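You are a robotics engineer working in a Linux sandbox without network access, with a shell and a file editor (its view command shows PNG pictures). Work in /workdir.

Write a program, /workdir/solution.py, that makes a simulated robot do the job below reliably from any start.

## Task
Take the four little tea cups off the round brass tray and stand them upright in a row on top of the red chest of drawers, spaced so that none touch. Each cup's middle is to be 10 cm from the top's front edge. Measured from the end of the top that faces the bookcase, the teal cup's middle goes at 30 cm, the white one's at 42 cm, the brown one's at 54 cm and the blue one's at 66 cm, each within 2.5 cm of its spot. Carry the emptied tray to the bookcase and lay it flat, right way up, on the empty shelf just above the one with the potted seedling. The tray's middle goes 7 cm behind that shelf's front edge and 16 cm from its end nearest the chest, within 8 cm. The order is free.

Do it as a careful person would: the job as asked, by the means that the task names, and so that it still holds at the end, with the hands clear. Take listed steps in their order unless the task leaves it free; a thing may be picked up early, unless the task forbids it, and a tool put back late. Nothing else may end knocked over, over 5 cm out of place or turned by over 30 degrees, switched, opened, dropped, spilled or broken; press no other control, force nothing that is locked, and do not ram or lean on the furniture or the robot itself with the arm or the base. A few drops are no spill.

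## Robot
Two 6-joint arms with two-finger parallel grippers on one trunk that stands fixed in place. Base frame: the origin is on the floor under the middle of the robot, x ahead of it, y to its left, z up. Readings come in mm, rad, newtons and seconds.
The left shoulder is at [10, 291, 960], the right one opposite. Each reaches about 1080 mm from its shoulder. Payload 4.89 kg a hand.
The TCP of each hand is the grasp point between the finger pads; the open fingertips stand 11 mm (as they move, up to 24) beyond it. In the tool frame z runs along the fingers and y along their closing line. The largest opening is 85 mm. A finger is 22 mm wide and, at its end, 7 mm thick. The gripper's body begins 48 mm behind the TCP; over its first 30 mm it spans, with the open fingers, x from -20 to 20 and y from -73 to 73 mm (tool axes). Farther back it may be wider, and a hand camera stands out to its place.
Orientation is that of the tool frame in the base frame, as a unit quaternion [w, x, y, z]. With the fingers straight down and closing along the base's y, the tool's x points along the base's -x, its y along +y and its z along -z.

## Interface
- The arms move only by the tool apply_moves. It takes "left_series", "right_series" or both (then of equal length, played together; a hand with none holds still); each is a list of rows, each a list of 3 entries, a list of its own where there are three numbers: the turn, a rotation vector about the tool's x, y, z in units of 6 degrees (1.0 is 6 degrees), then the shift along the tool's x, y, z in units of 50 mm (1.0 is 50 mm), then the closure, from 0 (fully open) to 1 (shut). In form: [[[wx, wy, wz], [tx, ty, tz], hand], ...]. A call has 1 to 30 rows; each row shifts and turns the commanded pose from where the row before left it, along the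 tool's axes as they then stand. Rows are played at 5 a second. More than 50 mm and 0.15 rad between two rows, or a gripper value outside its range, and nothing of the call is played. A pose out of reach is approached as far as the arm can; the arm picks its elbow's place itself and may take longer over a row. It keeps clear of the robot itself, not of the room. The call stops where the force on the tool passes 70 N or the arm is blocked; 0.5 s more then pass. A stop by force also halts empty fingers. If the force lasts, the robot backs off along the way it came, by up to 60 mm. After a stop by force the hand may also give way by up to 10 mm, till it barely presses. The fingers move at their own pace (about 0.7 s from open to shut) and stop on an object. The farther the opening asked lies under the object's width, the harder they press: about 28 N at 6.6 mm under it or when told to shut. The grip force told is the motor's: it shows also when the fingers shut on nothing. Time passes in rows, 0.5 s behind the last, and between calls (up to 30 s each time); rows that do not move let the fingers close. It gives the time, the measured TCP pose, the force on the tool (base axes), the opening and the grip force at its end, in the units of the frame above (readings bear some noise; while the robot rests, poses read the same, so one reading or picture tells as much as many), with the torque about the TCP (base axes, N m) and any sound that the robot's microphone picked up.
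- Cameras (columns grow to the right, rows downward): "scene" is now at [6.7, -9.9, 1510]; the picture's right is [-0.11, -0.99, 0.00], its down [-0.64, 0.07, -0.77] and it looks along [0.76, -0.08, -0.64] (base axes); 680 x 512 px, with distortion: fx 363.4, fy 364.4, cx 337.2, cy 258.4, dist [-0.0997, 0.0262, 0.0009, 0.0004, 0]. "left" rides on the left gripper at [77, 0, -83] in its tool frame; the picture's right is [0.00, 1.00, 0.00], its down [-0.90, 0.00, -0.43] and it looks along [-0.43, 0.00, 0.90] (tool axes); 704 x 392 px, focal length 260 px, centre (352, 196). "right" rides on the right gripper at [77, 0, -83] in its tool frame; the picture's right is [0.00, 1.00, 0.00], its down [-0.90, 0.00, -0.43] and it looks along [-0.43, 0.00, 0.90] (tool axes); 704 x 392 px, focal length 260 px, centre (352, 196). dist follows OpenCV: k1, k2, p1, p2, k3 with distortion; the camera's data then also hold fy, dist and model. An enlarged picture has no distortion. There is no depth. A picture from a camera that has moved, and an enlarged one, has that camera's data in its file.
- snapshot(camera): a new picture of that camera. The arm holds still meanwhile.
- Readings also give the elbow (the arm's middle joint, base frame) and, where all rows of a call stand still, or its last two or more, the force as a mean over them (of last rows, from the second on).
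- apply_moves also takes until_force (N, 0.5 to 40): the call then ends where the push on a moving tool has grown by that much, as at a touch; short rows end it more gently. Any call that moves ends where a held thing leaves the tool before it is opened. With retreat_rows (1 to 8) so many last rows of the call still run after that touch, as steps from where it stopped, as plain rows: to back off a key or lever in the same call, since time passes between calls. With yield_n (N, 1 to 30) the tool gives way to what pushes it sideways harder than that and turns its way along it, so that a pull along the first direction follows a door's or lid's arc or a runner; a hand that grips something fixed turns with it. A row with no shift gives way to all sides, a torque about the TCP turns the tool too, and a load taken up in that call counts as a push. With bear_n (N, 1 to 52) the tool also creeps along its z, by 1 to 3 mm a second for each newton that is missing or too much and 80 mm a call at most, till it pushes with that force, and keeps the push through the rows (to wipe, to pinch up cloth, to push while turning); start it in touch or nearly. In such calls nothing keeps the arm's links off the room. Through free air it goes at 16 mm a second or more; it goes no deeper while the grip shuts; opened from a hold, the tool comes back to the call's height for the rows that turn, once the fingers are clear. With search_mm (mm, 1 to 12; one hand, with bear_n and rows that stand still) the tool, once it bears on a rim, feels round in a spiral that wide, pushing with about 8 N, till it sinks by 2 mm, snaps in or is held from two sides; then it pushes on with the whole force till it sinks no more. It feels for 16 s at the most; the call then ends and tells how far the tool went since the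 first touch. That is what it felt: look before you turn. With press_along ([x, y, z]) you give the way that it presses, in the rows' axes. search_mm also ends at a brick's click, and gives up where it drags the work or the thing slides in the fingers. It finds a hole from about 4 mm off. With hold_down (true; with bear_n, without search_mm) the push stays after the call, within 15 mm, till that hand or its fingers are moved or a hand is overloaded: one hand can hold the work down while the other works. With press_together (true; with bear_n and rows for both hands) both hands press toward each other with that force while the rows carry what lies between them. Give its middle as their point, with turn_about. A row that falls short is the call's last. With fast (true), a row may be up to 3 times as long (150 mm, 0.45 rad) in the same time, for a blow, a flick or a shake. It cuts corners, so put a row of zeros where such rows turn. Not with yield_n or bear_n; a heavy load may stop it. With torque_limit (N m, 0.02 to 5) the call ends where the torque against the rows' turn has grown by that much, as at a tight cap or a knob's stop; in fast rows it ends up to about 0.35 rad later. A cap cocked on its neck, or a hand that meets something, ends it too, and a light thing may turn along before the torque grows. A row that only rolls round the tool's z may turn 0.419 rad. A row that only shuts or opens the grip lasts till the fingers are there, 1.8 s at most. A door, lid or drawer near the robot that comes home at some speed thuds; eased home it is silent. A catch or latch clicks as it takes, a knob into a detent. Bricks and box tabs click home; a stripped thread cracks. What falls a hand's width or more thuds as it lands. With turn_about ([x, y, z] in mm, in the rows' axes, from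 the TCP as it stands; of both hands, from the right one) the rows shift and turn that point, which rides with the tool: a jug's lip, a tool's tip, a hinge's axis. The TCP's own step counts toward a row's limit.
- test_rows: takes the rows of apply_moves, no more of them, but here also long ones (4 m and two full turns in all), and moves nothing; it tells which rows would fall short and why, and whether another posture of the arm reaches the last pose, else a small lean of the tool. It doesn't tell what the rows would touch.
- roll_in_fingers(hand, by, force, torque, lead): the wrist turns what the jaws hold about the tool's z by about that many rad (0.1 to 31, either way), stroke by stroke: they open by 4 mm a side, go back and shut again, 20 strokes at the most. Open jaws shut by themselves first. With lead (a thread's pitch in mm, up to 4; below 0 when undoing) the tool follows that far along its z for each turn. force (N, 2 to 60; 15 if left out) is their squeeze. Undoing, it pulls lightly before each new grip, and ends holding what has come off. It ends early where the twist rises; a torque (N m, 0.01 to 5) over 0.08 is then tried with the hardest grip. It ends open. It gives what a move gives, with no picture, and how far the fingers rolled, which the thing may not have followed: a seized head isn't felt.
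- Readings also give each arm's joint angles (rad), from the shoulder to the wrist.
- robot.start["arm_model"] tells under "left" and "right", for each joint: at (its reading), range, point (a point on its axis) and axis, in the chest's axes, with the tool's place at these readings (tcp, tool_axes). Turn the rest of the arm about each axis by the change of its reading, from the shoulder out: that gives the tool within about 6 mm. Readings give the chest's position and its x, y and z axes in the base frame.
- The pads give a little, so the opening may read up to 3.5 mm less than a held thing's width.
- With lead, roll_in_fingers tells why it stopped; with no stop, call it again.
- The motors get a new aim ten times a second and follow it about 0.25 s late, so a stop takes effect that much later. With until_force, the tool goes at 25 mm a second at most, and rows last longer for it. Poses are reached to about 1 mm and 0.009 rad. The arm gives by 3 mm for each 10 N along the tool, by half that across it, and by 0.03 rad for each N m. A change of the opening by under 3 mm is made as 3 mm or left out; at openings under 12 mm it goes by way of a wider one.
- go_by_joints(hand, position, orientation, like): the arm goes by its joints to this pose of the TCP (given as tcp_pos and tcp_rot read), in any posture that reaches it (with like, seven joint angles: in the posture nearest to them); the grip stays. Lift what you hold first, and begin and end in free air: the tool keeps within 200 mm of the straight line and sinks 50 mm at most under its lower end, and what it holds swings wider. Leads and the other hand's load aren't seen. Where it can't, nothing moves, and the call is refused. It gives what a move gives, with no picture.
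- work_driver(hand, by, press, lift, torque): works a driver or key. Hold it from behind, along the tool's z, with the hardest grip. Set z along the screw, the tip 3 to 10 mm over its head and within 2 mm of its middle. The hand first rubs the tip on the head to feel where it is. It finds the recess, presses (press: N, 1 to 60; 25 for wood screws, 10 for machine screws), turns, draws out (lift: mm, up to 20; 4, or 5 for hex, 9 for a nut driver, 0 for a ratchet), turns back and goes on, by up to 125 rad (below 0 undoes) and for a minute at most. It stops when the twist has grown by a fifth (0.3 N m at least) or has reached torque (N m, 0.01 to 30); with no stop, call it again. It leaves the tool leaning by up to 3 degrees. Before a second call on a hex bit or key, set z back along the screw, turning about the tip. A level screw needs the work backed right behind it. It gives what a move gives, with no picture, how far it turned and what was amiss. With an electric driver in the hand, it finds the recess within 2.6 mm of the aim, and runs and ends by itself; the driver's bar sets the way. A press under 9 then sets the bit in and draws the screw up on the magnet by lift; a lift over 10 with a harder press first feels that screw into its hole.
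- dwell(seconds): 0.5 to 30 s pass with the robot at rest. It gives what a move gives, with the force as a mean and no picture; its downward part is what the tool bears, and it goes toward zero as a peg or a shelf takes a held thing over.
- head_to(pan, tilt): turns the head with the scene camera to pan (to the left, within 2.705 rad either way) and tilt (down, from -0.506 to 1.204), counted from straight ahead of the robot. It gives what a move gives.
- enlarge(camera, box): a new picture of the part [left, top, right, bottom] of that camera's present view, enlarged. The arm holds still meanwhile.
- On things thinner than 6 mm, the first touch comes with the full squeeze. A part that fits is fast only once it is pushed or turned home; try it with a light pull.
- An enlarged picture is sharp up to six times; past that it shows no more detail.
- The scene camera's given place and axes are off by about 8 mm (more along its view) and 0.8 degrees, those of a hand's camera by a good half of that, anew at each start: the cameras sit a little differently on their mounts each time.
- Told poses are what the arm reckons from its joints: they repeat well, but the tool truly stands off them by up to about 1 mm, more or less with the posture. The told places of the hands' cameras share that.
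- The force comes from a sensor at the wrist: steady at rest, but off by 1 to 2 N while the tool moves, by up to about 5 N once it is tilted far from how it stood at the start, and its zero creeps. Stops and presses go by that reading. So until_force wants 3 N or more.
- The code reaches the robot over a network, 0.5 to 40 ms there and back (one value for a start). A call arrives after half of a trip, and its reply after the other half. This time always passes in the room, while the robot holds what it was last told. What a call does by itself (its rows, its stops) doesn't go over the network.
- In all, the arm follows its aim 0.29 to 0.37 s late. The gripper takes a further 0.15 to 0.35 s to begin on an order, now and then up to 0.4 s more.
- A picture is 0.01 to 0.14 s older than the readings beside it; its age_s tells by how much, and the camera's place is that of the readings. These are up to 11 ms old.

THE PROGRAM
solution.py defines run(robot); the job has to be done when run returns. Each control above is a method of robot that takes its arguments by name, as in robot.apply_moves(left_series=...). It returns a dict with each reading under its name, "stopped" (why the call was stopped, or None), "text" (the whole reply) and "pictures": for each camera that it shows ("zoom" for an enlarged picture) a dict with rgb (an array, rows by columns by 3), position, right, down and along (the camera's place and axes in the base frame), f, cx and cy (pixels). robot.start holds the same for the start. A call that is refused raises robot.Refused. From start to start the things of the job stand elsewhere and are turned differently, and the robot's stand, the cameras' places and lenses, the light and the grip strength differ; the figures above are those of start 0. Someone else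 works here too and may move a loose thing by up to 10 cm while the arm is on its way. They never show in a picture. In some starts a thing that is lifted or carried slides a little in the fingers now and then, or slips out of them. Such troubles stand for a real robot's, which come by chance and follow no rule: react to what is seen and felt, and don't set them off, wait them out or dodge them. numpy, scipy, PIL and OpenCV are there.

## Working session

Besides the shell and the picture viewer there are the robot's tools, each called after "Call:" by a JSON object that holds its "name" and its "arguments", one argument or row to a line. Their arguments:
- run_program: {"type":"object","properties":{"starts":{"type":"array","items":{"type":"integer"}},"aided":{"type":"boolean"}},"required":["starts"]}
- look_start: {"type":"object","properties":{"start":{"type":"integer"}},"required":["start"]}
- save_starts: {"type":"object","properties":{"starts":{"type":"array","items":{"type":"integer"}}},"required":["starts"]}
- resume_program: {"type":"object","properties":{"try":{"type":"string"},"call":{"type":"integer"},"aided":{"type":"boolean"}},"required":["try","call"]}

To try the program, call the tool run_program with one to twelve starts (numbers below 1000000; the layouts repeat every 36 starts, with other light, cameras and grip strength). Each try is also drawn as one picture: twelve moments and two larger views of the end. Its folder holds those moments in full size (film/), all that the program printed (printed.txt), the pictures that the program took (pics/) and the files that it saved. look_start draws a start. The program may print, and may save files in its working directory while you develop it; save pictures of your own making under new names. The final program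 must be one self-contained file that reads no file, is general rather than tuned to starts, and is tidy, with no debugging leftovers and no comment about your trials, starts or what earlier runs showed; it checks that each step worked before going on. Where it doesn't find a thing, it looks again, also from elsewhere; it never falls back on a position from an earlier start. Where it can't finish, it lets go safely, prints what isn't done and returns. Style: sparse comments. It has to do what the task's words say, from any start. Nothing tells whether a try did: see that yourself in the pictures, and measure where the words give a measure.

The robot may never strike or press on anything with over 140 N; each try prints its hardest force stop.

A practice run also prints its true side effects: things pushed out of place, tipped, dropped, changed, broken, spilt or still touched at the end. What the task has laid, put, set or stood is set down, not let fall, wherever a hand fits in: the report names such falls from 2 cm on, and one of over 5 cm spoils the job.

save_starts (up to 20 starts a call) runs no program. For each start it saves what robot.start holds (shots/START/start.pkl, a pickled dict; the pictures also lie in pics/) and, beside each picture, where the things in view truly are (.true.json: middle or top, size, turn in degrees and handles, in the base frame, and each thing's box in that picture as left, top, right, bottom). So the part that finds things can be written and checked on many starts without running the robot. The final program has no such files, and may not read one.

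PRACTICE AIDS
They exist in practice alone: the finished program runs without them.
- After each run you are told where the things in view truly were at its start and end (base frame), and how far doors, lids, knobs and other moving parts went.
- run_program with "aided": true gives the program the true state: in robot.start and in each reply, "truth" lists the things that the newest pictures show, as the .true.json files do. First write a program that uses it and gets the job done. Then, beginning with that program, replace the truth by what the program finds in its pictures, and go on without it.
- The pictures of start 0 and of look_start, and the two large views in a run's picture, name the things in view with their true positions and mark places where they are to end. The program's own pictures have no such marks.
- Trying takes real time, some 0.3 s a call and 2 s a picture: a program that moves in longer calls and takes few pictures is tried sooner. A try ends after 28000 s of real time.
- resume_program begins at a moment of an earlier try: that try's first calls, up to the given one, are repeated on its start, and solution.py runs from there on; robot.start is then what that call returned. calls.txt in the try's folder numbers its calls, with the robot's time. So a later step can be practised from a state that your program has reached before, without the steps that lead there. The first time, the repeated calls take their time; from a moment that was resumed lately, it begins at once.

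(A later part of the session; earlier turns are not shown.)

```bash
cd /workdir && cat src/h_job.py
```

```text
class Job:
    """Looks, takes the one step that is needed next, and looks again."""

    def __init__(self, robot):
        self.robot, self.body = robot, Body(robot)
        self.eyes = Eyes(self.body)
        self.clutter, self.cups, self.tray = np.zeros((0, 4)), {}, None
        self.fallen, self.failed_grips = {}, []

    def seek_tray(self):
        for pan, tilt in ((0.0, 0.6), (-0.7, 0.6), (0.7, 0.6), (0.0, 0.95)):
            self.robot.head_to(pan=pan, tilt=tilt)
            wide = self.eyes.look('scene')
            for pixel in [pixel for pixel in brass_patches(wide) if wide.ray(pixel)[2] < -0.3][:6]:
                guess = wide.on_level(pixel, wide.position[2] - 500)
                close = self.eyes.zoom(guess, 230)
                rims = find_rims(close, guess, 200, 1.5)
                if len(rims) == len(GLAZES):
                    tray = find_tray(close, np.median(rims, axis=0) - (CUP_H + TRAY_FLOOR) * UP)
                    if tray is not None:
                        return tray, wide
        raise Trouble('the tray with its cups was not found')

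    def survey_chest(self):
        body, eyes, rim_height = self.body, self.eyes, CUP_H + TRAY_FLOOR
        body.park()
        tray, wide = self.seek_tray()
        top, body.depth = find_top([wide], tray, np.arange(-25, 25.1, 0.5))
        # Until the bookcase has been measured, all that lies beside the tray counts as taken.
        body.chest = top._replace(corner=top.point(-400, 0))
        body.shelf = Ledge(tray - (TRAY_R + 25) * top.along - 80 * top.back, top.back, -top.along)
        body.posts = np.array([[*(tray + (rim_height + 30) * UP), TRAY_R]])
        level, views = eyes.calibrate('left', tray + rim_height * UP)
        self.tray = find_tray(views[0], at_height(tray, level - rim_height))
        if self.tray is None:
            raise Trouble('the tray was not found under the cups')
        views += eyes.look_round('left', self.tray + 420 * top.along, 340, 2)
        eyes.face(self.tray + 250 * top.along)
        views.append(eyes.look('scene'))
        top, body.depth = find_top(views, self.tray, bearing(top.back) + np.arange(-2.4, 2.5, 0.2))
        body.chest = top._replace(corner=find_corner(views, top, body.depth, self.tray))
        body.shelf = Ledge(body.chest.point(-35, 15), top.back, -top.along)
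        body.posts = self.clutter = find_clutter(views, body.chest, body.depth, self.tray)

    def survey_shelf(self):
        body, eyes, chest = self.body, self.eyes, self.body.chest
        self.look_over()
        eyes.calibrate('right', self.tray + (CUP_H + TRAY_FLOOR) * UP)
        body.park()
        for along, up in ((-450, 50), (-750, 50), (-450, 350), (-450, -300)):
            eyes.face(chest.point(along, 0, up))
            wide = eyes.look('scene')
            seedling = find_seedling(wide)
            if seedling is not None:
                break
        else:
            raise Trouble('the seedling was not found')
        views = [wide]
        target = chest.point(-260, 50, crossing(wide, seedling, chest, 50) + 100)
        for i, (tilt, turn) in enumerate(((30, 20), (55, -25), (85, 10), (45, 0), (70, -20), (95, -10))):
            poses = (vantage(target, bearing(chest.back) + turn + more, tilt, distance)
                     for more in (0, -15, 15, -30, 30, -45) for distance in (320, 260))
            pose = next((pose for pose in poses if body.clearance('right', [pose]) > 30
                         and body.route('right', pose)), None)
            if pose:
                body.travel('right', pose)
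                views.append(eyes.look('right'))
            shelf = find_shelf(views, chest, seedling) if i >= 2 else None
            if shelf:
                body.shelf, body.headroom = shelf, SHELF_HEADROOM
                return
        raise Trouble('the shelf above the seedling was not found')

    def on_tray(self, point):
        return self.tray is not None and not self.shelved() and gap(point, self.tray) < TRAY_R - 15

    def shelved(self):
        return self.tray is not None and bool(self.body.chest.local(self.tray)[0] < -50)

    def spot(self, colour):
        return self.body.chest.point(SPOT_ALONG[colour], SPOT_BACK, CUP_H)

    def rims_in(self, view, centre, half):
        """The rims in a view, each at the height that it has where it stands."""
        level = self.body.chest.corner[2] + CUP_H
        rims = [view.slide(rim, level) for rim in find_rims(view, at_height(centre, level + 3), half)]
        return [view.slide(rim, level + TRAY_FLOOR) if self.on_tray(rim) else rim for rim in rims]

    def keep_clear(self, but=None):
        cups = [(*rim, CUP_R) for colour, rim in self.cups.items() if colour != but]
        self.body.posts = np.vstack([self.clutter] + cups)

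    def look_over(self):
        """Finds the tray and the cups anew, with the arms out of the way."""
        self.body.park()
        chest, last, rims, glazes = self.body.chest, self.cups, [], []
        tray_view = self.see_tray()
        places = ([self.tray] + [chest.point(along, 130) for along in (360, 600, 120, 840)])[self.shelved():]
        for place in places:
            view = tray_view if place is self.tray else self.eyes.zoom(place + 25 * UP, 200)
            for rim in self.rims_in(view, place, 200):
                if abs((rim - place) @ chest.along) < 155 and all(gap(rim, other) > 30 for other in rims):
                    rims.append(rim)
                    glazes.append(glaze(view, rim))
            self.cups, self.fallen = name_cups(rims, glazes), {}
            if len(self.cups) == len(GLAZES):
                break
        self.keep_clear()
        for colour in GLAZES:
            if colour not in self.cups:
                self.seek_cup(colour, [last.get(colour, places[0])] + places)

    def seek_cup(self, colour, places):
        """Looks with a hand's camera for a cup that the head did not see standing: round a place, then a guess."""
        level = self.body.chest.corner[2] + 27
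        for place in places:
            views = []
            for _ in range(2):
                place = at_height(place, level)
                views += self.eyes.look_round('left', place, 300, 4) + [self.eyes.zoom(place, 200)]
                cup, support = find_stray(views, place, self.body.posts)
                if support > 0.52:
                    self.cups[colour] = cup.p
                    if abs(cup.tilt) > 10:
                        self.fallen[colour] = cup.moved(CUP_DEPTH * UP)
                        self.cups[colour] = at_height(cup.backed(-CUP_H / 3).p, cup.p[2] + CUP_R)
                    self.keep_clear()
                    return
                place = cup.p

    def see_tray(self):
        """Finds the tray where it was last or else elsewhere; gives a picture with the tray in its middle."""
        chest, shelf, eyes = self.body.chest, self.body.shelf, self.eyes
        places = [self.tray, *(chest.point(along, 120) for along in (100, 300, 500)),
                  shelf.point(TRAY_ALONG, TRAY_BACK)]
        for by_head, place in itertools.product((True, False), places):
            for view in [eyes.zoom(place + 25 * UP, 200)] if by_head else eyes.look_round('right', place, 320, 2):
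                tray = find_tray(view, place)
                if tray is not None:
                    self.tray = tray
                    return view if by_head and gap(tray, place) < 50 else eyes.zoom(tray + 25 * UP, 200)
        raise Trouble('the tray is no longer to be seen')

    def misplaced(self):
        return [colour for colour in SPOT_ALONG
                if colour not in self.cups or colour in self.fallen or gap(self.cups[colour], self.spot(colour)) > 14]

    def is_free(self, place, colour):
        return (gap(place, self.tray) > TRAY_R + CUP_R + 6
                and all(gap(place, rim) > 2 * CUP_R + 12 for other, rim in self.cups.items() if other != colour))

    def next_move(self):
        """A cup to its spot if one can go there; else one that is in the way to a place where it can wait."""
        waiting = [colour for colour in self.misplaced() if colour in self.cups]
        chest = self.body.chest

        def plan(colour, hand, goal):
            self.keep_clear(but=colour)
            cup = self.fallen.get(colour, Pose(self.cups[colour], 0.0, 0.0))
            return self.is_free(goal, colour) and plan_move(self.body, colour, hand, cup, goal, self.failed_grips)

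        for hand in ('left', 'right'):
            plans = [found for found in (plan(colour, hand, self.spot(colour)) for colour in waiting) if found]
            if plans:
                return max(plans, key=lambda found: (found[1].colour in self.fallen, found[0]))[1]
        rests = [chest.point(along, back, CUP_H) for along in range(240, 661, 60) for back in (100, 190)]
        for colour in waiting:
            rim = self.cups[colour]
            if self.on_tray(rim) or any(gap(rim, self.spot(other)) < 80 for other in waiting if other != colour):
                for hand, rest in itertools.product(('left', 'right'), rests):
                    found = all(gap(rest, self.spot(other)) > 80 for other in waiting) and plan(colour, hand, rest)
                    if found:
                        return found[1]
        return None

    def holds(self, hand, load):
        return load.widths[0] < self.body.width(hand) < load.widths[1]

    def carry(self, hand, load, path, **options):
        stop = self.body.play(hand, path, **options)
        if not self.holds(hand, load):
            raise Trouble('the load slid out of the fingers')
        if stop:
            raise Trouble(f'the load met something ({stop})')

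    def set_down(self, hand, rest, force):
        """Lowers what the hand holds till it is borne, which should be about at the given pose."""
        if not self.body.line(hand, rest.moved(12 * UP), 5, until_force=force):
            self.body.line(hand, rest.moved(-14 * UP), 2.5, until_force=force)

    @contextmanager
    def holding(self, hand, load, grip):
        """Grips a thing and lifts it gently; if the work with it fails, puts it back and lets go."""
        body = self.body
        if body.line(hand, grip, 6, until_force=5):
            raise Trouble('the fingers met something on their way in')
        body.trail = []
        try:
            body.jaws(hand, load.shut)
            if not self.holds(hand, load):
                raise Trouble('the fingers did not close on the load')
            self.carry(hand, load, between(grip, grip.moved(LIFT_OFF * UP), 5))
            yield
        except Exception:
            if self.holds(hand, load):
                body.play(hand, body.trail[:3:-1])
                self.set_down(hand, grip, 6)
            body.jaws(hand, load.open)
            raise

    def aim_at_cup(self, hand, colour, pick):
        """Looks from above the grip, and from nearer; gives the grip for where the cup is seen."""
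        body = self.body
        for height in (CUP_HOVER, 40):
            body.line(hand, pick.moved(height * UP))
            known, found = dict(self.cups), set()
            for rim in self.rims_in(self.eyes.look(hand), known[colour], 130):
                name = min(known, key=lambda name: gap(known[name], rim))
                found.add(name if gap(known[name], rim) < 12 else None)
                self.cups[name] = rim
            self.keep_clear(but=colour)
            turned = [Pose(self.cups[colour], pick.az + turn, pick.tilt).backed(-CUP_DEPTH)
                      for turn in (0, -5, 5, -10, 10)]
            turned = [pose for pose in turned if body.clearance(hand, [pose], fingers=False) > 8
                      and body.room(finger_points(pose, CUP.open)) > 2]
            if None in found or colour not in found or not turned:
                raise Trouble(f'the {colour} cup or its neighbour is not where it was')
            pick = turned[0]
        return pick

    def confirm_neighbours(self, hand, colour, goal):
        """Makes sure that no cup near the goal has left its place, perhaps for the goal."""
        near = [rim for other, rim in self.cups.items() if other not in (colour, *self.fallen) and gap(rim, goal) < 175]
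        views = [self.eyes.zoom(goal, 200), self.eyes.look(hand)] if near else []
        for rim, view in itertools.product(near, views):
            if view.project(rim)[1] and not is_cream(view, rim):
                raise Trouble(f"a cup near the {colour} one's place has been moved")

    def move_cup(self, move):
        body, (colour, hand, pick, drop) = self.body, move
        self.keep_clear(but=colour)
        self.failed_grips.append(pick)
        body.grip[hand] = closure(CUP.open)
        body.travel(hand, pick.moved(CUP_HOVER * UP))
        standing = colour not in self.fallen
        try:
            if standing:
                pick = self.aim_at_cup(hand, colour, pick)
            path = cup_path(body, hand, pick, drop)
            if not path:
                raise Trouble(f'there is no free way for the {colour} cup')
            body.line(hand, pick.moved(30 * UP))
            with self.holding(hand, CUP, pick):
                self.carry(hand, CUP, between(body.aim[hand], path[0], 8))
                if standing and has_sunk(self.eyes.look(hand, masked=False), path[0].backed(CUP_DEPTH).p):
                    raise Trouble(f'the {colour} cup slid down in the fingers')
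                self.carry(hand, CUP, path[1:])
                self.confirm_neighbours(hand, colour, drop.backed(CUP_DEPTH).p)
                self.carry(hand, CUP, between(path[-1], path[-1]._replace(p=drop.p + 12 * UP), 5), until_force=4)
                body.line(hand, drop.moved(-14 * UP), 2.5, until_force=4)
            body.jaws(hand, OPENING)
            self.failed_grips.clear()
        finally:
            self.cups[colour] = at_height(body.aim[hand].p, self.cups[colour][2])
            body.line(hand, body.aim[hand]._replace(p=at_height(body.aim[hand].p, pick.p[2] + 80)), 20)

    def confirm_tray(self, hand):
        tray = find_tray(self.eyes.look(hand), self.tray)
        if tray is None or gap(tray, self.tray) > 15:
            raise Trouble('the tray is not where it was')
        self.tray = tray

    def draw_tray(self, hand, board):
        """Hooks the fingertips behind the tray's near wall and draws it till its rim overhangs the board enough."""
        body = self.body

        def hook(turn, tilt):
            return Pose(self.tray - (70 + 0.3 * (tilt - 15)) * board.back + 26 * UP, bearing(board.back) + turn, tilt)

        def room(lean):
            return min(25, body.clearance(hand, [hook(*lean), hook(*lean).moved(70 * UP)], fingers=False))

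        lean = max(((turn, tilt) for tilt in (15, 28, 40) for turn in (0, -15, 15, -30, 30)), key=room)
        body.grip[hand] = closure(TRAY.open)
        body.travel(hand, hook(*lean).moved(70 * UP))
        self.confirm_tray(hand)
        body.line(hand, hook(*lean).moved(25 * UP))
        body.line(hand, hook(*lean).moved(-12 * UP), 3, until_force=4)
        if body.aim[hand].p[2] < hook(*lean).p[2] + 10:
            pull = (board.local(self.tray)[1] - TRAY_OVERHANG_BACK + 17) * board.back
            body.line(hand, body.aim[hand].moved(3 * UP))
            body.line(hand, body.aim[hand].moved(-pull), 5, until_force=15)
            self.tray = self.tray - pull
        body.line(hand, body.aim[hand].moved(8 * board.back))
        body.line(hand, body.aim[hand].moved(60 * UP))

    def carry_tray(self, hand):
        body = self.body
        az = bearing(body.chest.back)
        body.grip[hand] = closure(TRAY.open)
        body.travel(hand, tray_grip(self.tray, az).backed(60).moved(80 * UP))
        self.confirm_tray(hand)
        grip, path = tray_grip(self.tray, az), tray_path(body, hand, self.tray, az)
        if not path:
            raise Trouble('there is no free way for the tray')
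        body.line(hand, grip.backed(60), 20)
        try:
            with self.holding(hand, TRAY, grip):
                view = self.eyes.zoom(self.tray, 200)
                held = find_tray(view, self.tray + LIFT_OFF * UP)
                if held is not None and abs((held - self.tray) @ view.axes[:, 0]) > 30:
                    raise Trouble('the tray sits askew in the fingers')
                self.carry(hand, TRAY, path)
                self.set_down(hand, path[-1].moved(-TRAY_LIFT * UP), 6)
            body.jaws(hand, TRAY.open)
            self.tray = at_height(body.shelf.point(TRAY_ALONG, TRAY_OVERHANG_BACK), body.tool(hand)[0][2] - 9)
        finally:
            body.line(hand, body.aim[hand].backed(70), 15)

    def tray_done(self):
        return (self.shelved() and gap(self.tray, self.body.shelf.point(TRAY_ALONG, TRAY_BACK)) < 55
                and self.body.shelf.local(self.tray)[1] > 35)

    def step(self):
        """Does what is needed next; false if nothing is."""
        self.look_over()
        move = self.next_move()
        if move:
            self.move_cup(move)
        elif not self.tray_done() and len(self.cups) == len(GLAZES) and not any(map(self.on_tray, self.cups.values())):
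            board = self.body.shelf if self.shelved() else self.body.chest
            if board.local(self.tray)[1] > TRAY_OVERHANG_BACK + 7:
                self.draw_tray('right', board)
            else:
                self.carry_tray('right')
        elif self.undone():
            raise Trouble('no way to go on was found')
        else:
            return False
        return True

    def undone(self):
        return ([f'the {colour} cup is not on its spot' for colour in self.misplaced()]
                + ([] if self.tray_done() else ['the tray is not on its shelf']))

    def insist(self, action, tries):
        for left in reversed(range(tries)):
            try:
                return action()
            except (Trouble, self.robot.Refused) as trouble:
                if not left:
                    raise Trouble(trouble) from None
                print(f'Trying again, as {trouble}.')


def run(robot):
    job = Job(robot)
    try:
        job.insist(job.survey_chest, 4)
        job.insist(job.survey_shelf, 4)
        for _ in range(24):
            if not job.insist(job.step, 7):
                break
    except Trouble as trouble:
        print(f'Stopped, as {trouble}.')
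    with suppress(Trouble, robot.Refused):
        job.body.park()
        robot.head_to(pan=0.0, tilt=0.6)
    print('Not done: ' + '; '.join(job.undone()) if job.undone() else 'Done.')
```

```bash
cd /workdir && cat src/d_view.py src/e_find.py
```

```text
class View:
    """One picture with its camera; mount is the error of the camera's told place, axes and focal length."""

    def __init__(self, picture, opening, mount):
        self.rgb = np.ascontiguousarray(picture['rgb'][..., :3]).astype(np.float32)
        self.middle = np.array([picture['cx'], picture['cy']])
        self.dist = np.zeros(5) if picture.get('dist') is None else np.array(picture['dist'], float)
        self.told = (np.array(picture['position'], float),
                     Rotation.from_matrix(np.array([picture[k] for k in ('right', 'down', 'along')]).T).as_matrix(),
                     np.array([picture['f'], picture.get('fy') or picture['f']]))
        self.opening = opening
        self.remount(mount)

    def remount(self, mount):
        position, axes, focal = self.told
        self.position = position + axes @ mount[:3]
        self.axes = axes @ Rotation.from_rotvec(mount[3:6]).as_matrix()
        self.focal = focal * np.exp(mount[6])

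    def scale(self, points):
        """Pixels to a millimetre at the points."""
        return self.focal[0] / ((points - self.position) @ self.axes[:, 2])

    def project(self, points):
        """Pixels of the points, and whether they are in sight."""
        local = (points - self.position) @ self.axes
        depth = np.maximum(local[..., 2], 1e-3)
        x, y = np.clip(local[..., 0] / depth, -1.6, 1.6), np.clip(local[..., 1] / depth, -1.6, 1.6)
        k1, k2, p1, p2, k3 = self.dist
        r2 = x * x + y * y
        gain = 1 + r2 * (k1 + r2 * (k2 + r2 * k3))
        uv = np.stack([x * gain + 2 * p1 * x * y + p2 * (r2 + 2 * x * x),
                       y * gain + p1 * (r2 + 2 * y * y) + 2 * p2 * x * y], -1) * self.focal + self.middle
        size = np.array(self.rgb.shape[1::-1])
        seen = (local[..., 2] > 20) & np.all((uv > 2) & (uv < size - 3), axis=-1)
        if self.opening is not None:
            seen &= ~self.behind_fingers(local)
        return uv, seen

    def behind_fingers(self, local):
        rays = local @ LENS_AXES.T
        hidden = np.zeros(rays.shape[:-1], bool)
        for face in (14.0, 0.0, -14.0):
            share = (face - LENS[0]) / np.minimum(rays[..., 0], -1e-6)
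            out = np.abs(share * rays[..., 1]) - self.opening / 2
            back = fingertip(self.opening) + 9 - (LENS[2] + share * rays[..., 2])
            hidden |= (share < 1) & (back > 0) & ((out > -5) & (out < 15 + 0.8 * back) | (back > 68))
        return hidden

    def sample(self, points):
        """Colours at a grid of points, and whether they are in sight."""
        uv, seen = self.project(points)
        uv = (uv - 0.5).astype(np.float32)
        return cv2.remap(self.rgb, uv[..., 0], uv[..., 1], cv2.INTER_LINEAR, borderMode=cv2.BORDER_REPLICATE), seen

    def ray(self, pixel):
        matrix = np.array([[self.focal[0], 0, self.middle[0]], [0, self.focal[1], self.middle[1]], [0, 0, 1]])
        x, y = cv2.undistortPoints(np.array([[pixel]], float), matrix, self.dist).ravel()
        return unit(self.axes @ [x, y, 1])

    def on_level(self, pixel, z):
        ray = self.ray(pixel)
        return self.position + ray * (z - self.position[2]) / ray[2]

    def slide(self, points, z):
        """The points at height z that hide the given ones or are hidden by them."""
        rays = points - self.position
        return self.position + rays * (z - self.position[2]) / rays[..., 2:]


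def tone(rgb):
    return np.log(rgb + 16.0)


def hue_and_saturation(rgb):
    hsv = cv2.cvtColor(rgb.astype(np.float32) / 255, cv2.COLOR_RGB2HSV)
    return wrap(hsv[..., 0]), hsv[..., 1]


def balanced(view):
    """The channel gains that make the pale parts of the picture grey."""
    saturation = hue_and_saturation(view.rgb)[1]
    pale = np.median(view.rgb[saturation <= np.percentile(saturation, 20)], axis=0) + 1
    return pale.mean() / pale


def flat_grid(origin, first, us, second, vs):
    return origin + np.asarray(us)[:, None, None] * first + np.asarray(vs)[None, :, None] * second


def level_grid(centre, half, step):
    offsets = np.arange(-half, half + step / 2, step)
    return flat_grid(centre, heading(0), offsets, heading(90), offsets)


def circle_grid(centre, radii, count=72):
    spokes = np.array([heading(az) for az in np.arange(count) * 360 / count])
    return centre + spokes[:, None] * np.asarray(radii, float)[None, :, None]


def edge_field(view, grid, faint=0.07):
    """Edges on a grid as complex numbers: up to 1 in size, at twice the angle of their normal."""
    rgb, seen = view.sample(grid)
    shade, seen = tone(rgb), ndimage.binary_erosion(seen)
    slope = sum((ndimage.gaussian_filter(shade[..., c], 1.0, order=(1, 0))
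                 + 1j * ndimage.gaussian_filter(shade[..., c], 1.0, order=(0, 1))) ** 2 for c in range(3))
    return slope * seen / (np.abs(slope) + faint ** 2)


def ring_votes(field, radius):
    """For each cell, the share of a circle round it that lies on edges; the radius is in cells."""
    cells = np.arange(-int(radius) - 5, int(radius) + 6)
    offset = cells[:, None] + 1j * cells
    ring = np.exp(-0.5 * ((np.abs(offset) - radius) / 1.2) ** 2)
    kernel = ring / ring.sum() * np.exp(2j * np.angle(offset))
    return sum(cv2.filter2D(part(field).astype(np.float32), -1, part(kernel).astype(np.float32),
                            borderType=cv2.BORDER_CONSTANT) for part in (np.real, np.imag))


def peaks(values, floor, spacing):
    """Indices of the local maxima, highest first."""
    best = (values == ndimage.maximum_filter(values, spacing)) & (values > floor)
    return sorted(zip(*np.nonzero(best)), key=lambda index: -values[index])


def fit_ring(view, centre, edges, reach):
    """Shifts and widens level circles till they lie on edges; gives their middle and scale."""
    step = reach / 16
    offsets = np.arange(-48, 49) * step
    blur = max(0.3, 0.7 * np.linalg.norm(centre - view.position) / view.focal[0])
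    response = 0
    for radius in edges:
        rgb, seen = view.sample(circle_grid(centre, radius + offsets))
        slope = np.linalg.norm(ndimage.gaussian_filter1d(tone(rgb), blur / step, axis=1, order=1), axis=-1)
        response = response + seen * slope / (slope + 0.25 * step)
    spokes = circle_grid(np.zeros(3), [1.0])[:, 0, :2]
    trials = np.array(list(itertools.product(range(-16, 17), range(-16, 17), range(-8, 9))))
    index = np.rint(trials[:, :2] @ spokes.T + trials[:, 2:]).astype(int) + len(offsets) // 2
    score = response[np.arange(len(spokes)), index].sum(1)
    x, y, wider = step * np.average(trials, 0, np.maximum(score - 0.98 * score.max(), 0) + 1e-12)
    return centre + [x, y, 0], 1 + wider / np.mean(edges)


def is_cream(view, centre):
    red, green, blue = np.median(tone(view.sample(level_grid(centre, 15, 3.0))[0]), axis=(0, 1))
    return red - blue < 0.58 and red - green < 0.25


def find_rims(view, centre, half, spread=1.0):
    """The middles of the cup rims about level with a point; their size in the picture gives their distance."""
    grid = level_grid(centre, half, 1.0)
    field = edge_field(view, grid)
    scales = np.geomspace(1 / spread, spread, 1 + 2 * int(np.log(spread) / 0.025))
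    votes = np.array([ring_votes(field, np.mean(RIM_EDGES) * scale) for scale in scales])
    rims = []
    for i, j in [cell for cell in peaks(votes.max(0), 0.5, 55) if is_cream(view, grid[cell])][:4]:
        rough = scales[votes[:, i, j].argmax()]
        rim, scale = fit_ring(view, grid[i, j], np.multiply(RIM_EDGES, rough), 3.0)
        rims.append(view.position + (rim - view.position) / (rough * scale))
    return rims


def find_stray(views, near, posts):
    """The likeliest cup near a point, however it leans: the pose that points into its rim, and its share of edges."""
    step, ring = 1.5, circle_grid(np.zeros(3), [np.mean(RIM_EDGES)], 24)[:, 0]
    grid = level_grid(near + 8 * UP, 210, step)
    fields = [edge_field(view, grid) for view in views]

    def support(cup):
        points, total, count = cup.p[..., None, :] + ring @ cup.axes.T, 0, 0
        for view, field in zip(views, fields):
            cells = (view.slide(points, grid[0, 0, 2]) - grid[0, 0])[..., :2] / step
            way = (np.roll(cells, 1, -2) - np.roll(cells, -1, -2)) @ [1, 1j]
            edges = ndimage.map_coordinates(field, np.moveaxis(cells, -1, 0), order=1)
            facing = np.clip(2 * unit(cup.p - view.position) @ cup.axes[:, 2], 0, 1) * view.project(cup.p)[1]
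            total, count = total - facing * np.mean(np.real(edges * np.conj(way) / way), -1), count + facing
        return total / (count + 0.7)

    middles, guesses = level_grid(near, 130, 5.0).reshape(-1, 3), []
    middles = middles[post_distance(middles, posts) > 18]
    for az, tilt in itertools.product(range(-180, 180, 20), (10, 35, 55, 68, 82)):
        cups = Pose(middles, az, tilt).backed(CUP_H / 2)
        votes = support(cups)
        guesses.append((votes.max(), *cups.p[votes.argmax()], az, tilt))
    fits = [minimize(lambda x: -support(Pose(x[:3], *x[3:])), guess[1:], method='Nelder-Mead',
                     options={'initial_simplex': guess[1:] + np.eye(6, 5) * (3, 3, 3, 8, 8), 'xatol': 0.2})
            for guess in sorted(guesses)[-8:]]
    best = min(fits, key=lambda fit: fit.fun)
    return Pose(best.x[:3], *best.x[3:]), -best.fun


def has_sunk(view, rim):
    """Whether a held cup's rim fits better well below where it was gripped."""
    votes = [ring_votes(edge_field(view, level_grid(rim - drop * UP, 42, 1.0)), np.mean(RIM_EDGES))[38:47, 38:47].max()
             for drop in range(-2, 27, 2)]
    return max(votes[7:]) > max(votes[:4]) + 0.1


def find_tray(view, near, half=130.0):
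    """The middle of the tray's underside, if it lies level with the given point and near it."""
    grid = level_grid(near + TRAY_RIM * UP, half + TRAY_R + 10, 2.0)
    found = peaks(ring_votes(edge_field(view, grid), TRAY_R / 2.0), 0.25, 30)
    return fit_ring(view, grid[found[0]], [TRAY_R], 5.0)[0] - TRAY_RIM * UP if found else None


def brass_patches(view):
    """The middle pixels of the brass-coloured patches, largest first."""
    hue, saturation = hue_and_saturation(cv2.GaussianBlur(view.rgb, (0, 0), 1.0) * balanced(view))
    brass = ndimage.binary_opening((hue > 35) & (hue < 62) & (saturation > 0.5), iterations=1)
    stats = cv2.connectedComponentsWithStats(ndimage.binary_closing(brass, iterations=4).astype(np.uint8))[2][1:]
    return [(x + w / 2, y + h / 2) for x, y, w, h, area in sorted(stats, key=lambda s: -s[4]) if area > 150]


def glaze(view, rim):
    """The colour of a cup's near wall against that of its inside, in the terms of GLAZES."""
    toward = bearing(view.position - rim)
    spokes = np.array([heading(toward + turn) for turn in range(-50, 51, 5)])[:, None]
    depths = np.arange(2.0, 7.0)[:, None] * UP
    wall, inside = (np.median(tone(view.sample(rim + radius * spokes - depths)[0]), axis=(0, 1))
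                    for radius in (CUP_R - 1, 5.0))
    red, green, blue = wall - inside
    return red - green, blue - green, (red + green + blue) / 3


def name_cups(rims, glazes):
    weights = np.array([1, 1, 0.3])
    unlike = cdist(np.reshape(glazes, (-1, 3)) * weights, np.array(list(GLAZES.values())) * weights)
    return {list(GLAZES)[j]: rims[i] for i, j in zip(*linear_sum_assignment(unlike)) if unlike[i, j] < 0.4}


def find_seedling(view):
    """The ray to green leaves that rise from a broad terracotta patch."""
    rgb = cv2.GaussianBlur(view.rgb, (0, 0), 0.8) * balanced(view)
    hue, saturation = hue_and_saturation(rgb)
    clay = (hue > 10) & (hue < 23) & (saturation > 0.45)
    clay = cv2.morphologyEx(clay.astype(np.uint8), cv2.MORPH_OPEN, np.ones((13, 13), np.uint8))
    leaves = (hue > 70) & (hue < 150) & (saturation > 0.3)
    wood = (hue > 0) & (hue < 50) & (saturation > 0.2)
    score = (ndimage.gaussian_filter(leaves * 1.0, 3) * ndimage.uniform_filter(wood * 1.0, 35) ** 2
             * np.roll(ndimage.gaussian_filter(clay * 1.0, 8), -22, axis=0))
    row, column = np.unravel_index(score.argmax(), score.shape)
    return view.ray((column, row)) if score.max() > 0.04 else None


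def line_strength(views, origin, across, offsets, way, span, tray=None):
    """For parallel lines in a plane, how well the pictures agree that an edge runs along each."""
    grid = flat_grid(origin, across, offsets, way, np.linspace(*span, 80))
    total = count = 0
    for view in views:
        rgb, seen = view.sample(grid)
        if tray is not None:
            for height, radius in ((0, TRAY_R - 15), (TRAY_RIM, TRAY_R + 8), (CUP_H + TRAY_FLOOR, TRAY_R - 10)):
                seen &= np.linalg.norm((view.slide(grid, tray[2] + height) - tray)[..., :2], axis=-1) > radius
        fine, broad = (ndimage.gaussian_filter1d(tone(rgb), blur, axis=0, order=1) for blur in (1.0, 2.5))
        share = seen.mean(1)
        slope = (np.clip(fine - broad, -0.06, 0.06) * seen[..., None]).mean(1) / (share[:, None] + 0.01)
        contrast = np.maximum(np.sum(slope * unit((fine * seen[..., None]).mean(1)), axis=1), 0)
        weight = np.minimum(share / 0.25, 1)
        total, count = total + weight * np.sqrt(contrast / (contrast + 0.015)), count + weight
    return (total / (count + 0.2)) ** 2


def find_top(views, tray, turns):
    """The top that the tray lies on, from the point of its front edge before the tray, and its depth."""
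    offsets, depths = np.arange(0, 260, 2.0), np.arange(200, 600, 2.0)
    lines = np.array([line_strength(views, tray, -heading(az), offsets, heading(az + 90), (-60, 650), tray)
                      for az in turns])
    if lines.max() < 0.3:
        raise Trouble("the chest's front edge was not found")
    weights = np.maximum(lines - 0.85 * lines.max(), 0)
    az = np.average(turns, weights=weights.sum(1))
    top = Ledge(tray - offsets[weights.sum(0).argmax()] * heading(az), heading(az), heading(az + 90))
    return top, depths[line_strength(views, top.corner, top.back, depths, top.along, (0, 600), tray).argmax()]


def find_corner(views, top, depth, tray):
    offsets = np.arange(20, 300, 2.0)
    ends = line_strength(views, top.corner, -top.along, offsets, top.back, (20, depth - 20), tray)
    if ends.max() < 0.4:
        raise Trouble("the chest's end was not found")
    return top.point(-offsets[ends.argmax()], 0)


def find_clutter(views, chest, depth, tray):
    """Posts wherever no picture shows the bare red top round the row of spots."""
    grid = flat_grid(chest.corner, chest.along, np.arange(200, 900, 12.0), chest.back, np.arange(15, depth - 15, 12.0))
    bare = np.linalg.norm(grid - tray, axis=-1) < TRAY_R + 60
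    for view in views:
        rgb, seen = view.sample(grid)
        hue, saturation = hue_and_saturation(rgb)
        bare |= seen & (np.abs(hue) < 22) & (saturation > 0.15)
    covered = ndimage.binary_opening(~bare)
    return (np.c_[grid, np.zeros(covered.shape + (1,))] + [0, 0, 150, 25])[covered & ~ndimage.binary_erosion(covered)]


def board_votes(views, origin, back, backs, across, offsets, way, span):
    """Where the front of a board runs: two edges a board's thickness apart, the second at the offset."""
    edges = np.array([line_strength(views, origin + distance * back, across, offsets, way, span)
                      for distance in backs])
    return np.sqrt(edges * np.max([np.roll(edges, cells, axis=1) for cells in range(8, 14)], axis=0))


def crossing(view, ray, chest, back):
    """How high above the chest's top a ray passes at this distance behind its front."""
    eye, slope = chest.local(view.position), chest.local(chest.corner + ray)
    return eye[2] + slope[2] * (back - eye[1]) / slope[1]


def find_shelf(views, chest, seedling):
    """The first board above the first view's ray to the seedling, from its front corner by the chest."""
    backs = np.arange(-60, 180, 3.0)
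    floors = crossing(views[0], seedling, chest, backs)[:, None]
    heights = np.arange(floors.min() - 30, floors.max() + 280, 2.0)
    votes = board_votes(views, chest.corner, chest.back, backs, UP, heights, chest.along, (-560, -160))
    votes *= (heights > floors) & (heights < floors + 280)
    i, j = np.unravel_index(votes.argmax(), votes.shape)
    edge, ends = chest.point(0, backs[i], heights[j]), np.arange(-20, 220, 2.0)
    sides = (board_votes(views, edge, chest.back, np.arange(-15, 7, 3.0), -chest.along, ends, UP, (0, 270)).max(0)
             + line_strength(views[1:], edge, -chest.along, ends, chest.back, (10, 200)))
    if votes.max() < 0.5 or sides.max() < 0.75:
        return None
    return Ledge(edge - chest.along * ends[sides.argmax()], chest.back, -chest.along)
```

```bash
cd /workdir && cat src/f_eyes.py src/z_dev.py; cat ed.py
```

```text
# How far the scene camera and a hand's are likely to be off: in place, in axes (rad), in focal length (share).
MOUNT_DOUBTS = np.array([[7, 7, 7, 0.01, 0.01, 0.01, 0.02], [4, 4, 9, 0.007, 0.007, 0.007, 0.012]])


def vantage(target, az, tilt, distance):
    """The pose whose hand camera has the target in the part of its view that the fingers leave free."""
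    pose = Pose(target, az, tilt)
    return pose.moved(-pose.axes @ (LENS + distance * np.array([-0.216, 0, 0.976])))


def fit_mounts(sightings, level):
    """Solves for the scene camera's mount, a hand camera's and the true level of the rims that both saw."""
    first, seen = sightings[0][0].slide(sightings[0][1], level), []
    for view, rims in sightings:
        flat = view.slide(rims, level)
        rims = rims[linear_sum_assignment(cdist(first - first.mean(0), flat - flat.mean(0)))[1]]
        seen.append((view, view.project(rims)[0], view.scale(rims)))

    def unpack(x):
        return x[:14].reshape(2, 7) * MOUNT_DOUBTS, first + 10 * np.c_[x[15:].reshape(-1, 2), np.full(len(first), x[14])]

    def misses(x):
        (mounts, rims), errors = unpack(x), []
        for i, (view, pixels, scales) in enumerate(seen):
            view.remount(mounts[min(i, 1)])
            errors.append(np.c_[(view.project(rims)[0] - pixels) / scales[:, None] / 0.4,
                                (view.scale(rims) / scales - 1) / 0.008])
        return np.r_[np.ravel(errors), x[:14]]

    fit = least_squares(misses, np.zeros(15 + 2 * len(first)), loss='soft_l1', f_scale=2)
    if np.percentile(np.abs(fit.fun), 95) > 6:
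        raise Trouble('the pictures of the cups do not agree')
    mounts, rims = unpack(fit.x)
    return mounts, rims[0, 2]


class Eyes:
    """Takes pictures, and measures how each camera sits on its mount."""

    def __init__(self, body):
        self.body, self.robot = body, body.robot
        self.mounts = {camera: np.zeros(7) for camera in ('scene', 'left', 'right')}
        self.head = np.array(self.robot.start['pictures']['scene']['position'], float)

    def view(self, camera, picture, masked=True):
        return View(picture, self.body.width(camera) if masked and camera != 'scene' else None, self.mounts[camera])

    def look(self, camera, masked=True):
        return self.view(camera, self.robot.snapshot(camera=camera)['pictures'][camera], masked)

    def face(self, point):
        x, y, z = point - self.head
        self.robot.head_to(pan=float(np.arctan2(y, x)), tilt=float(np.clip(np.arctan2(-z, np.hypot(x, y)), -0.5, 1.2)))

    def enlarge(self, camera, low, high):
        size = self.robot.start['pictures'][camera]['rgb'].shape[1::-1]
        box = np.clip([low, high], 0, size).astype(int).ravel().tolist()
        return self.view(camera, self.robot.enlarge(camera=camera, box=box)['pictures']['zoom'])

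    def zoom(self, point, half):
        """Turns the head to a point and enlarges what lies round it."""
        self.face(point)
        lens = self.robot.start['pictures']['scene']
        middle, reach = np.array([lens['cx'], lens['cy']]), lens['f'] * half / np.linalg.norm(point - self.head)
        return self.enlarge('scene', middle - (reach, 0.75 * reach), middle + (reach, 0.75 * reach))

    def tour(self, hand, target, distance, count):
        """Takes the hand camera to poses round the target that differ as much as they can."""
        body = self.body
        options = [vantage(target, az, tilt, distance) for tilt in (-35, -20, 0, 20, 32) for az in range(-180, 180, 15)]
        options = [pose for pose in options if body.clearance(hand, [pose]) > 30]

        def unlike(a, b):
            turn = np.arccos(np.clip((np.sum(a.axes * b.axes) - 1) / 2, -1, 1))
            return min(turn, 1.5) + 1.5 * np.arccos(min(1.0, a.axes[:, 2] @ b.axes[:, 2]))

        chosen = sorted(options, key=lambda pose: unlike(pose, body.aim[hand]))[:1]
        while 0 < len(chosen) < count:
            chosen.append(max(options, key=lambda pose: min(unlike(pose, other) for other in chosen)))
        for pose in sorted(chosen, key=lambda pose: body.arms[hand].solve(pose)[0][5]):
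            if body.route(hand, pose):
                body.travel(hand, pose)
                yield pose

    def look_round(self, hand, target, distance, count):
        views = [self.look(hand) for _ in self.tour(hand, target, distance, count)]
        self.body.park()
        return views

    def calibrate(self, hand, near):
        """Measures two cameras' mounts by the four cups near a point; gives the rims' level and the views."""
        views, sightings = [], []
        for pose in itertools.chain([None], self.tour(hand, near, 240, 5)):
            views.append(self.look(hand) if pose else self.zoom(near, 150))
            view, rims = views[-1], find_rims(views[-1], near, 150, 1.25)
            if pose and len(rims) == len(GLAZES):
                pixels = np.vstack([view.project(circle_grid(rim, [CUP_R + 8]))[0][:, 0] for rim in rims])
                view = self.enlarge(hand, pixels.min(0), pixels.max(0))
                rims = find_rims(view, np.mean(rims, axis=0), 135, 1.03)
            if len(rims) == len(GLAZES):
                sightings.append((view, np.array(rims)))
        if len(sightings) < 4 or sightings[0][0] is not views[0]:
            raise Trouble(f'the {hand} camera did not see the cups from enough sides')
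        (scene, self.mounts[hand]), level = fit_mounts(sightings, near[2])
        if not self.mounts['scene'].any():
            self.mounts['scene'] = scene
        for i, view in enumerate(views):
            view.remount(self.mounts[hand if i else 'scene'])
        return level, views


import pickle, time, sys, io, traceback
_run = run
class Spy:
    def __init__(s, robot):
        s.r, s.start, s.Refused, s.pics, s.n = robot, robot.start, robot.Refused, [], 0
        s.f = open('dev.txt', 'w'); s.truth = {}; s.cups = []; s.t = 0
        s.note(robot.start)
    def note(s, reply):
        th = reply.get('truth') or []
        for t in th:
            s.truth[t['name']] = t
        return th
    def log(s, *a):
        print(*a, file=s.f, flush=True)
    def __getattr__(s, name):
        fn = getattr(s.r, name)
        def call(**kw):
            reply = fn(**kw); s.n += 1
            th = s.note(reply); who = [f.name for f in traceback.extract_stack()[-6:-1] if f.name not in ('<lambda>', 'insist', 'run', '<listcomp>', 'step', 'play', 'survey', '__enter__', '__exit__', 'new')][-3:]
            s.t = reply.get('time_s', s.t)
            brief = [(t['name'][-3:], [round(v) for v in t['centre']], t['tilt']) for t in th if t['name'] in ('tea cup', 'offering tray')]
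            if name in ('snapshot', 'enlarge'):
                p = list(reply['pictures'].values())[0]
                s.pics.append((s.n, kw['camera'], name, who, p, th, {k: v.copy() for k, v in JOB[0].eyes.mounts.items()}, None if kw['camera'] == 'scene' else JOB[0].body.width(kw['camera'])))
                s.log(s.n, s.t, name, kw['camera'], who, brief)
            elif name == 'apply_moves':
                h = 'left' if 'left_series' in kw else 'right'
                s.log(s.n, s.t, h, len(kw[h + '_series']), who, reply[h + '_tcp_pos'], 'F', reply[h + '_wrist_force'], 'T', reply[h + '_ft_torque'], 'w', reply[h + '_gripper_width'], reply[h + '_finger_force'], reply['stopped'] or '',
                      [l for l in reply['text'].split('\n') if not l.startswith(('left', 'right', 'chest', 'head', 'time', 'stopped'))] or '')
            return reply
        return call
JOB = []
def run(robot):
    spy = Spy(robot)
    np.set_printoptions(precision=1, suppress=True, linewidth=200)
    init = Job.__init__
    def hook(self, r):
        JOB.append(self); init(self, r)
    Job.__init__ = hook
    def after(name, fn):
        old = getattr(Job, name)
        def new(self, *a):
            out = old(self, *a)
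            try: fn(self, out, *a)
            except Exception as e: spy.log('#', name, 'no truth', repr(e))
            return out
        setattr(Job, name, new)
    corner = lambda: np.array(spy.truth['apothecary chest top']['top']) + [-178, -490, 0]
    after('survey_chest', lambda j, o: (spy.log('# chest', j.body.chest.corner, round(bearing(j.body.chest.back), 2), j.body.depth, len(j.clutter)), spy.log('# chest err', j.body.chest.corner - corner())))
    after('survey_shelf', lambda j, o: (spy.log('# shelf', j.body.shelf.corner - j.body.chest.corner), spy.log('# shelf err', j.body.shelf.corner - corner() - [78, -70, 190])))
    def seen(j, o):
        spy.log('# seen', {k: v.round() for k, v in j.cups.items()}, j.tray.round(), j.fallen)
        cups = [np.array(t['centre']) for p in spy.pics[-3:] for t in p[5] if t['name'] == 'tea cup']
        spy.log('# seen err', {k: min((v - c for c in cups), key=lambda d: np.hypot(*d[:2]))[:2] for k, v in j.cups.items()}, (j.tray - spy.truth['offering tray']['centre'])[:2])
    after('look_over', seen)
    after('next_move', lambda j, o: spy.log('# move', o))
    after('confirm_tray', lambda j, o, h: spy.log('# tray err', (j.tray - spy.truth['offering tray']['centre'])[:2]))
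    ft = find_tray
    def ft2(view, near, *a):
        out = ft(view, near, *a)
        if traceback.extract_stack()[-2].name == 'carry_tray': spy.log('# held', None if out is None else out - near)
        return out
    globals()['find_tray'] = ft2
    t0 = time.process_time()
    try:
        _run(spy)
    finally:
        spy.log('# cpu', round(time.process_time() - t0), 'sim', spy.t, 'calls', spy.n, 'pics', len(spy.pics))
        for p in spy.pics: p[4]['rgb'] = cv2.imencode('.png', p[4]['rgb'])[1]
        pickle.dump(spy.pics, open('pics.pkl', 'wb'))
def sub(name, old, new, count=1):
    p=f'/workdir/src/{name}.py'; s=open(p).read()
    assert s.count(old)>=1, (name, old[:60])
    assert count!=1 or s.count(old)==1, ('many', old[:60])
    open(p,'w').write(s.replace(old,new))
def block(name, start, end, new):
    p=f'/workdir/src/{name}.py'; s=open(p).read()
    i=s.index(start); j=s.index(end,i+1) if end else len(s)
    open(p,'w').write(s[:i]+new+s[j:])
```

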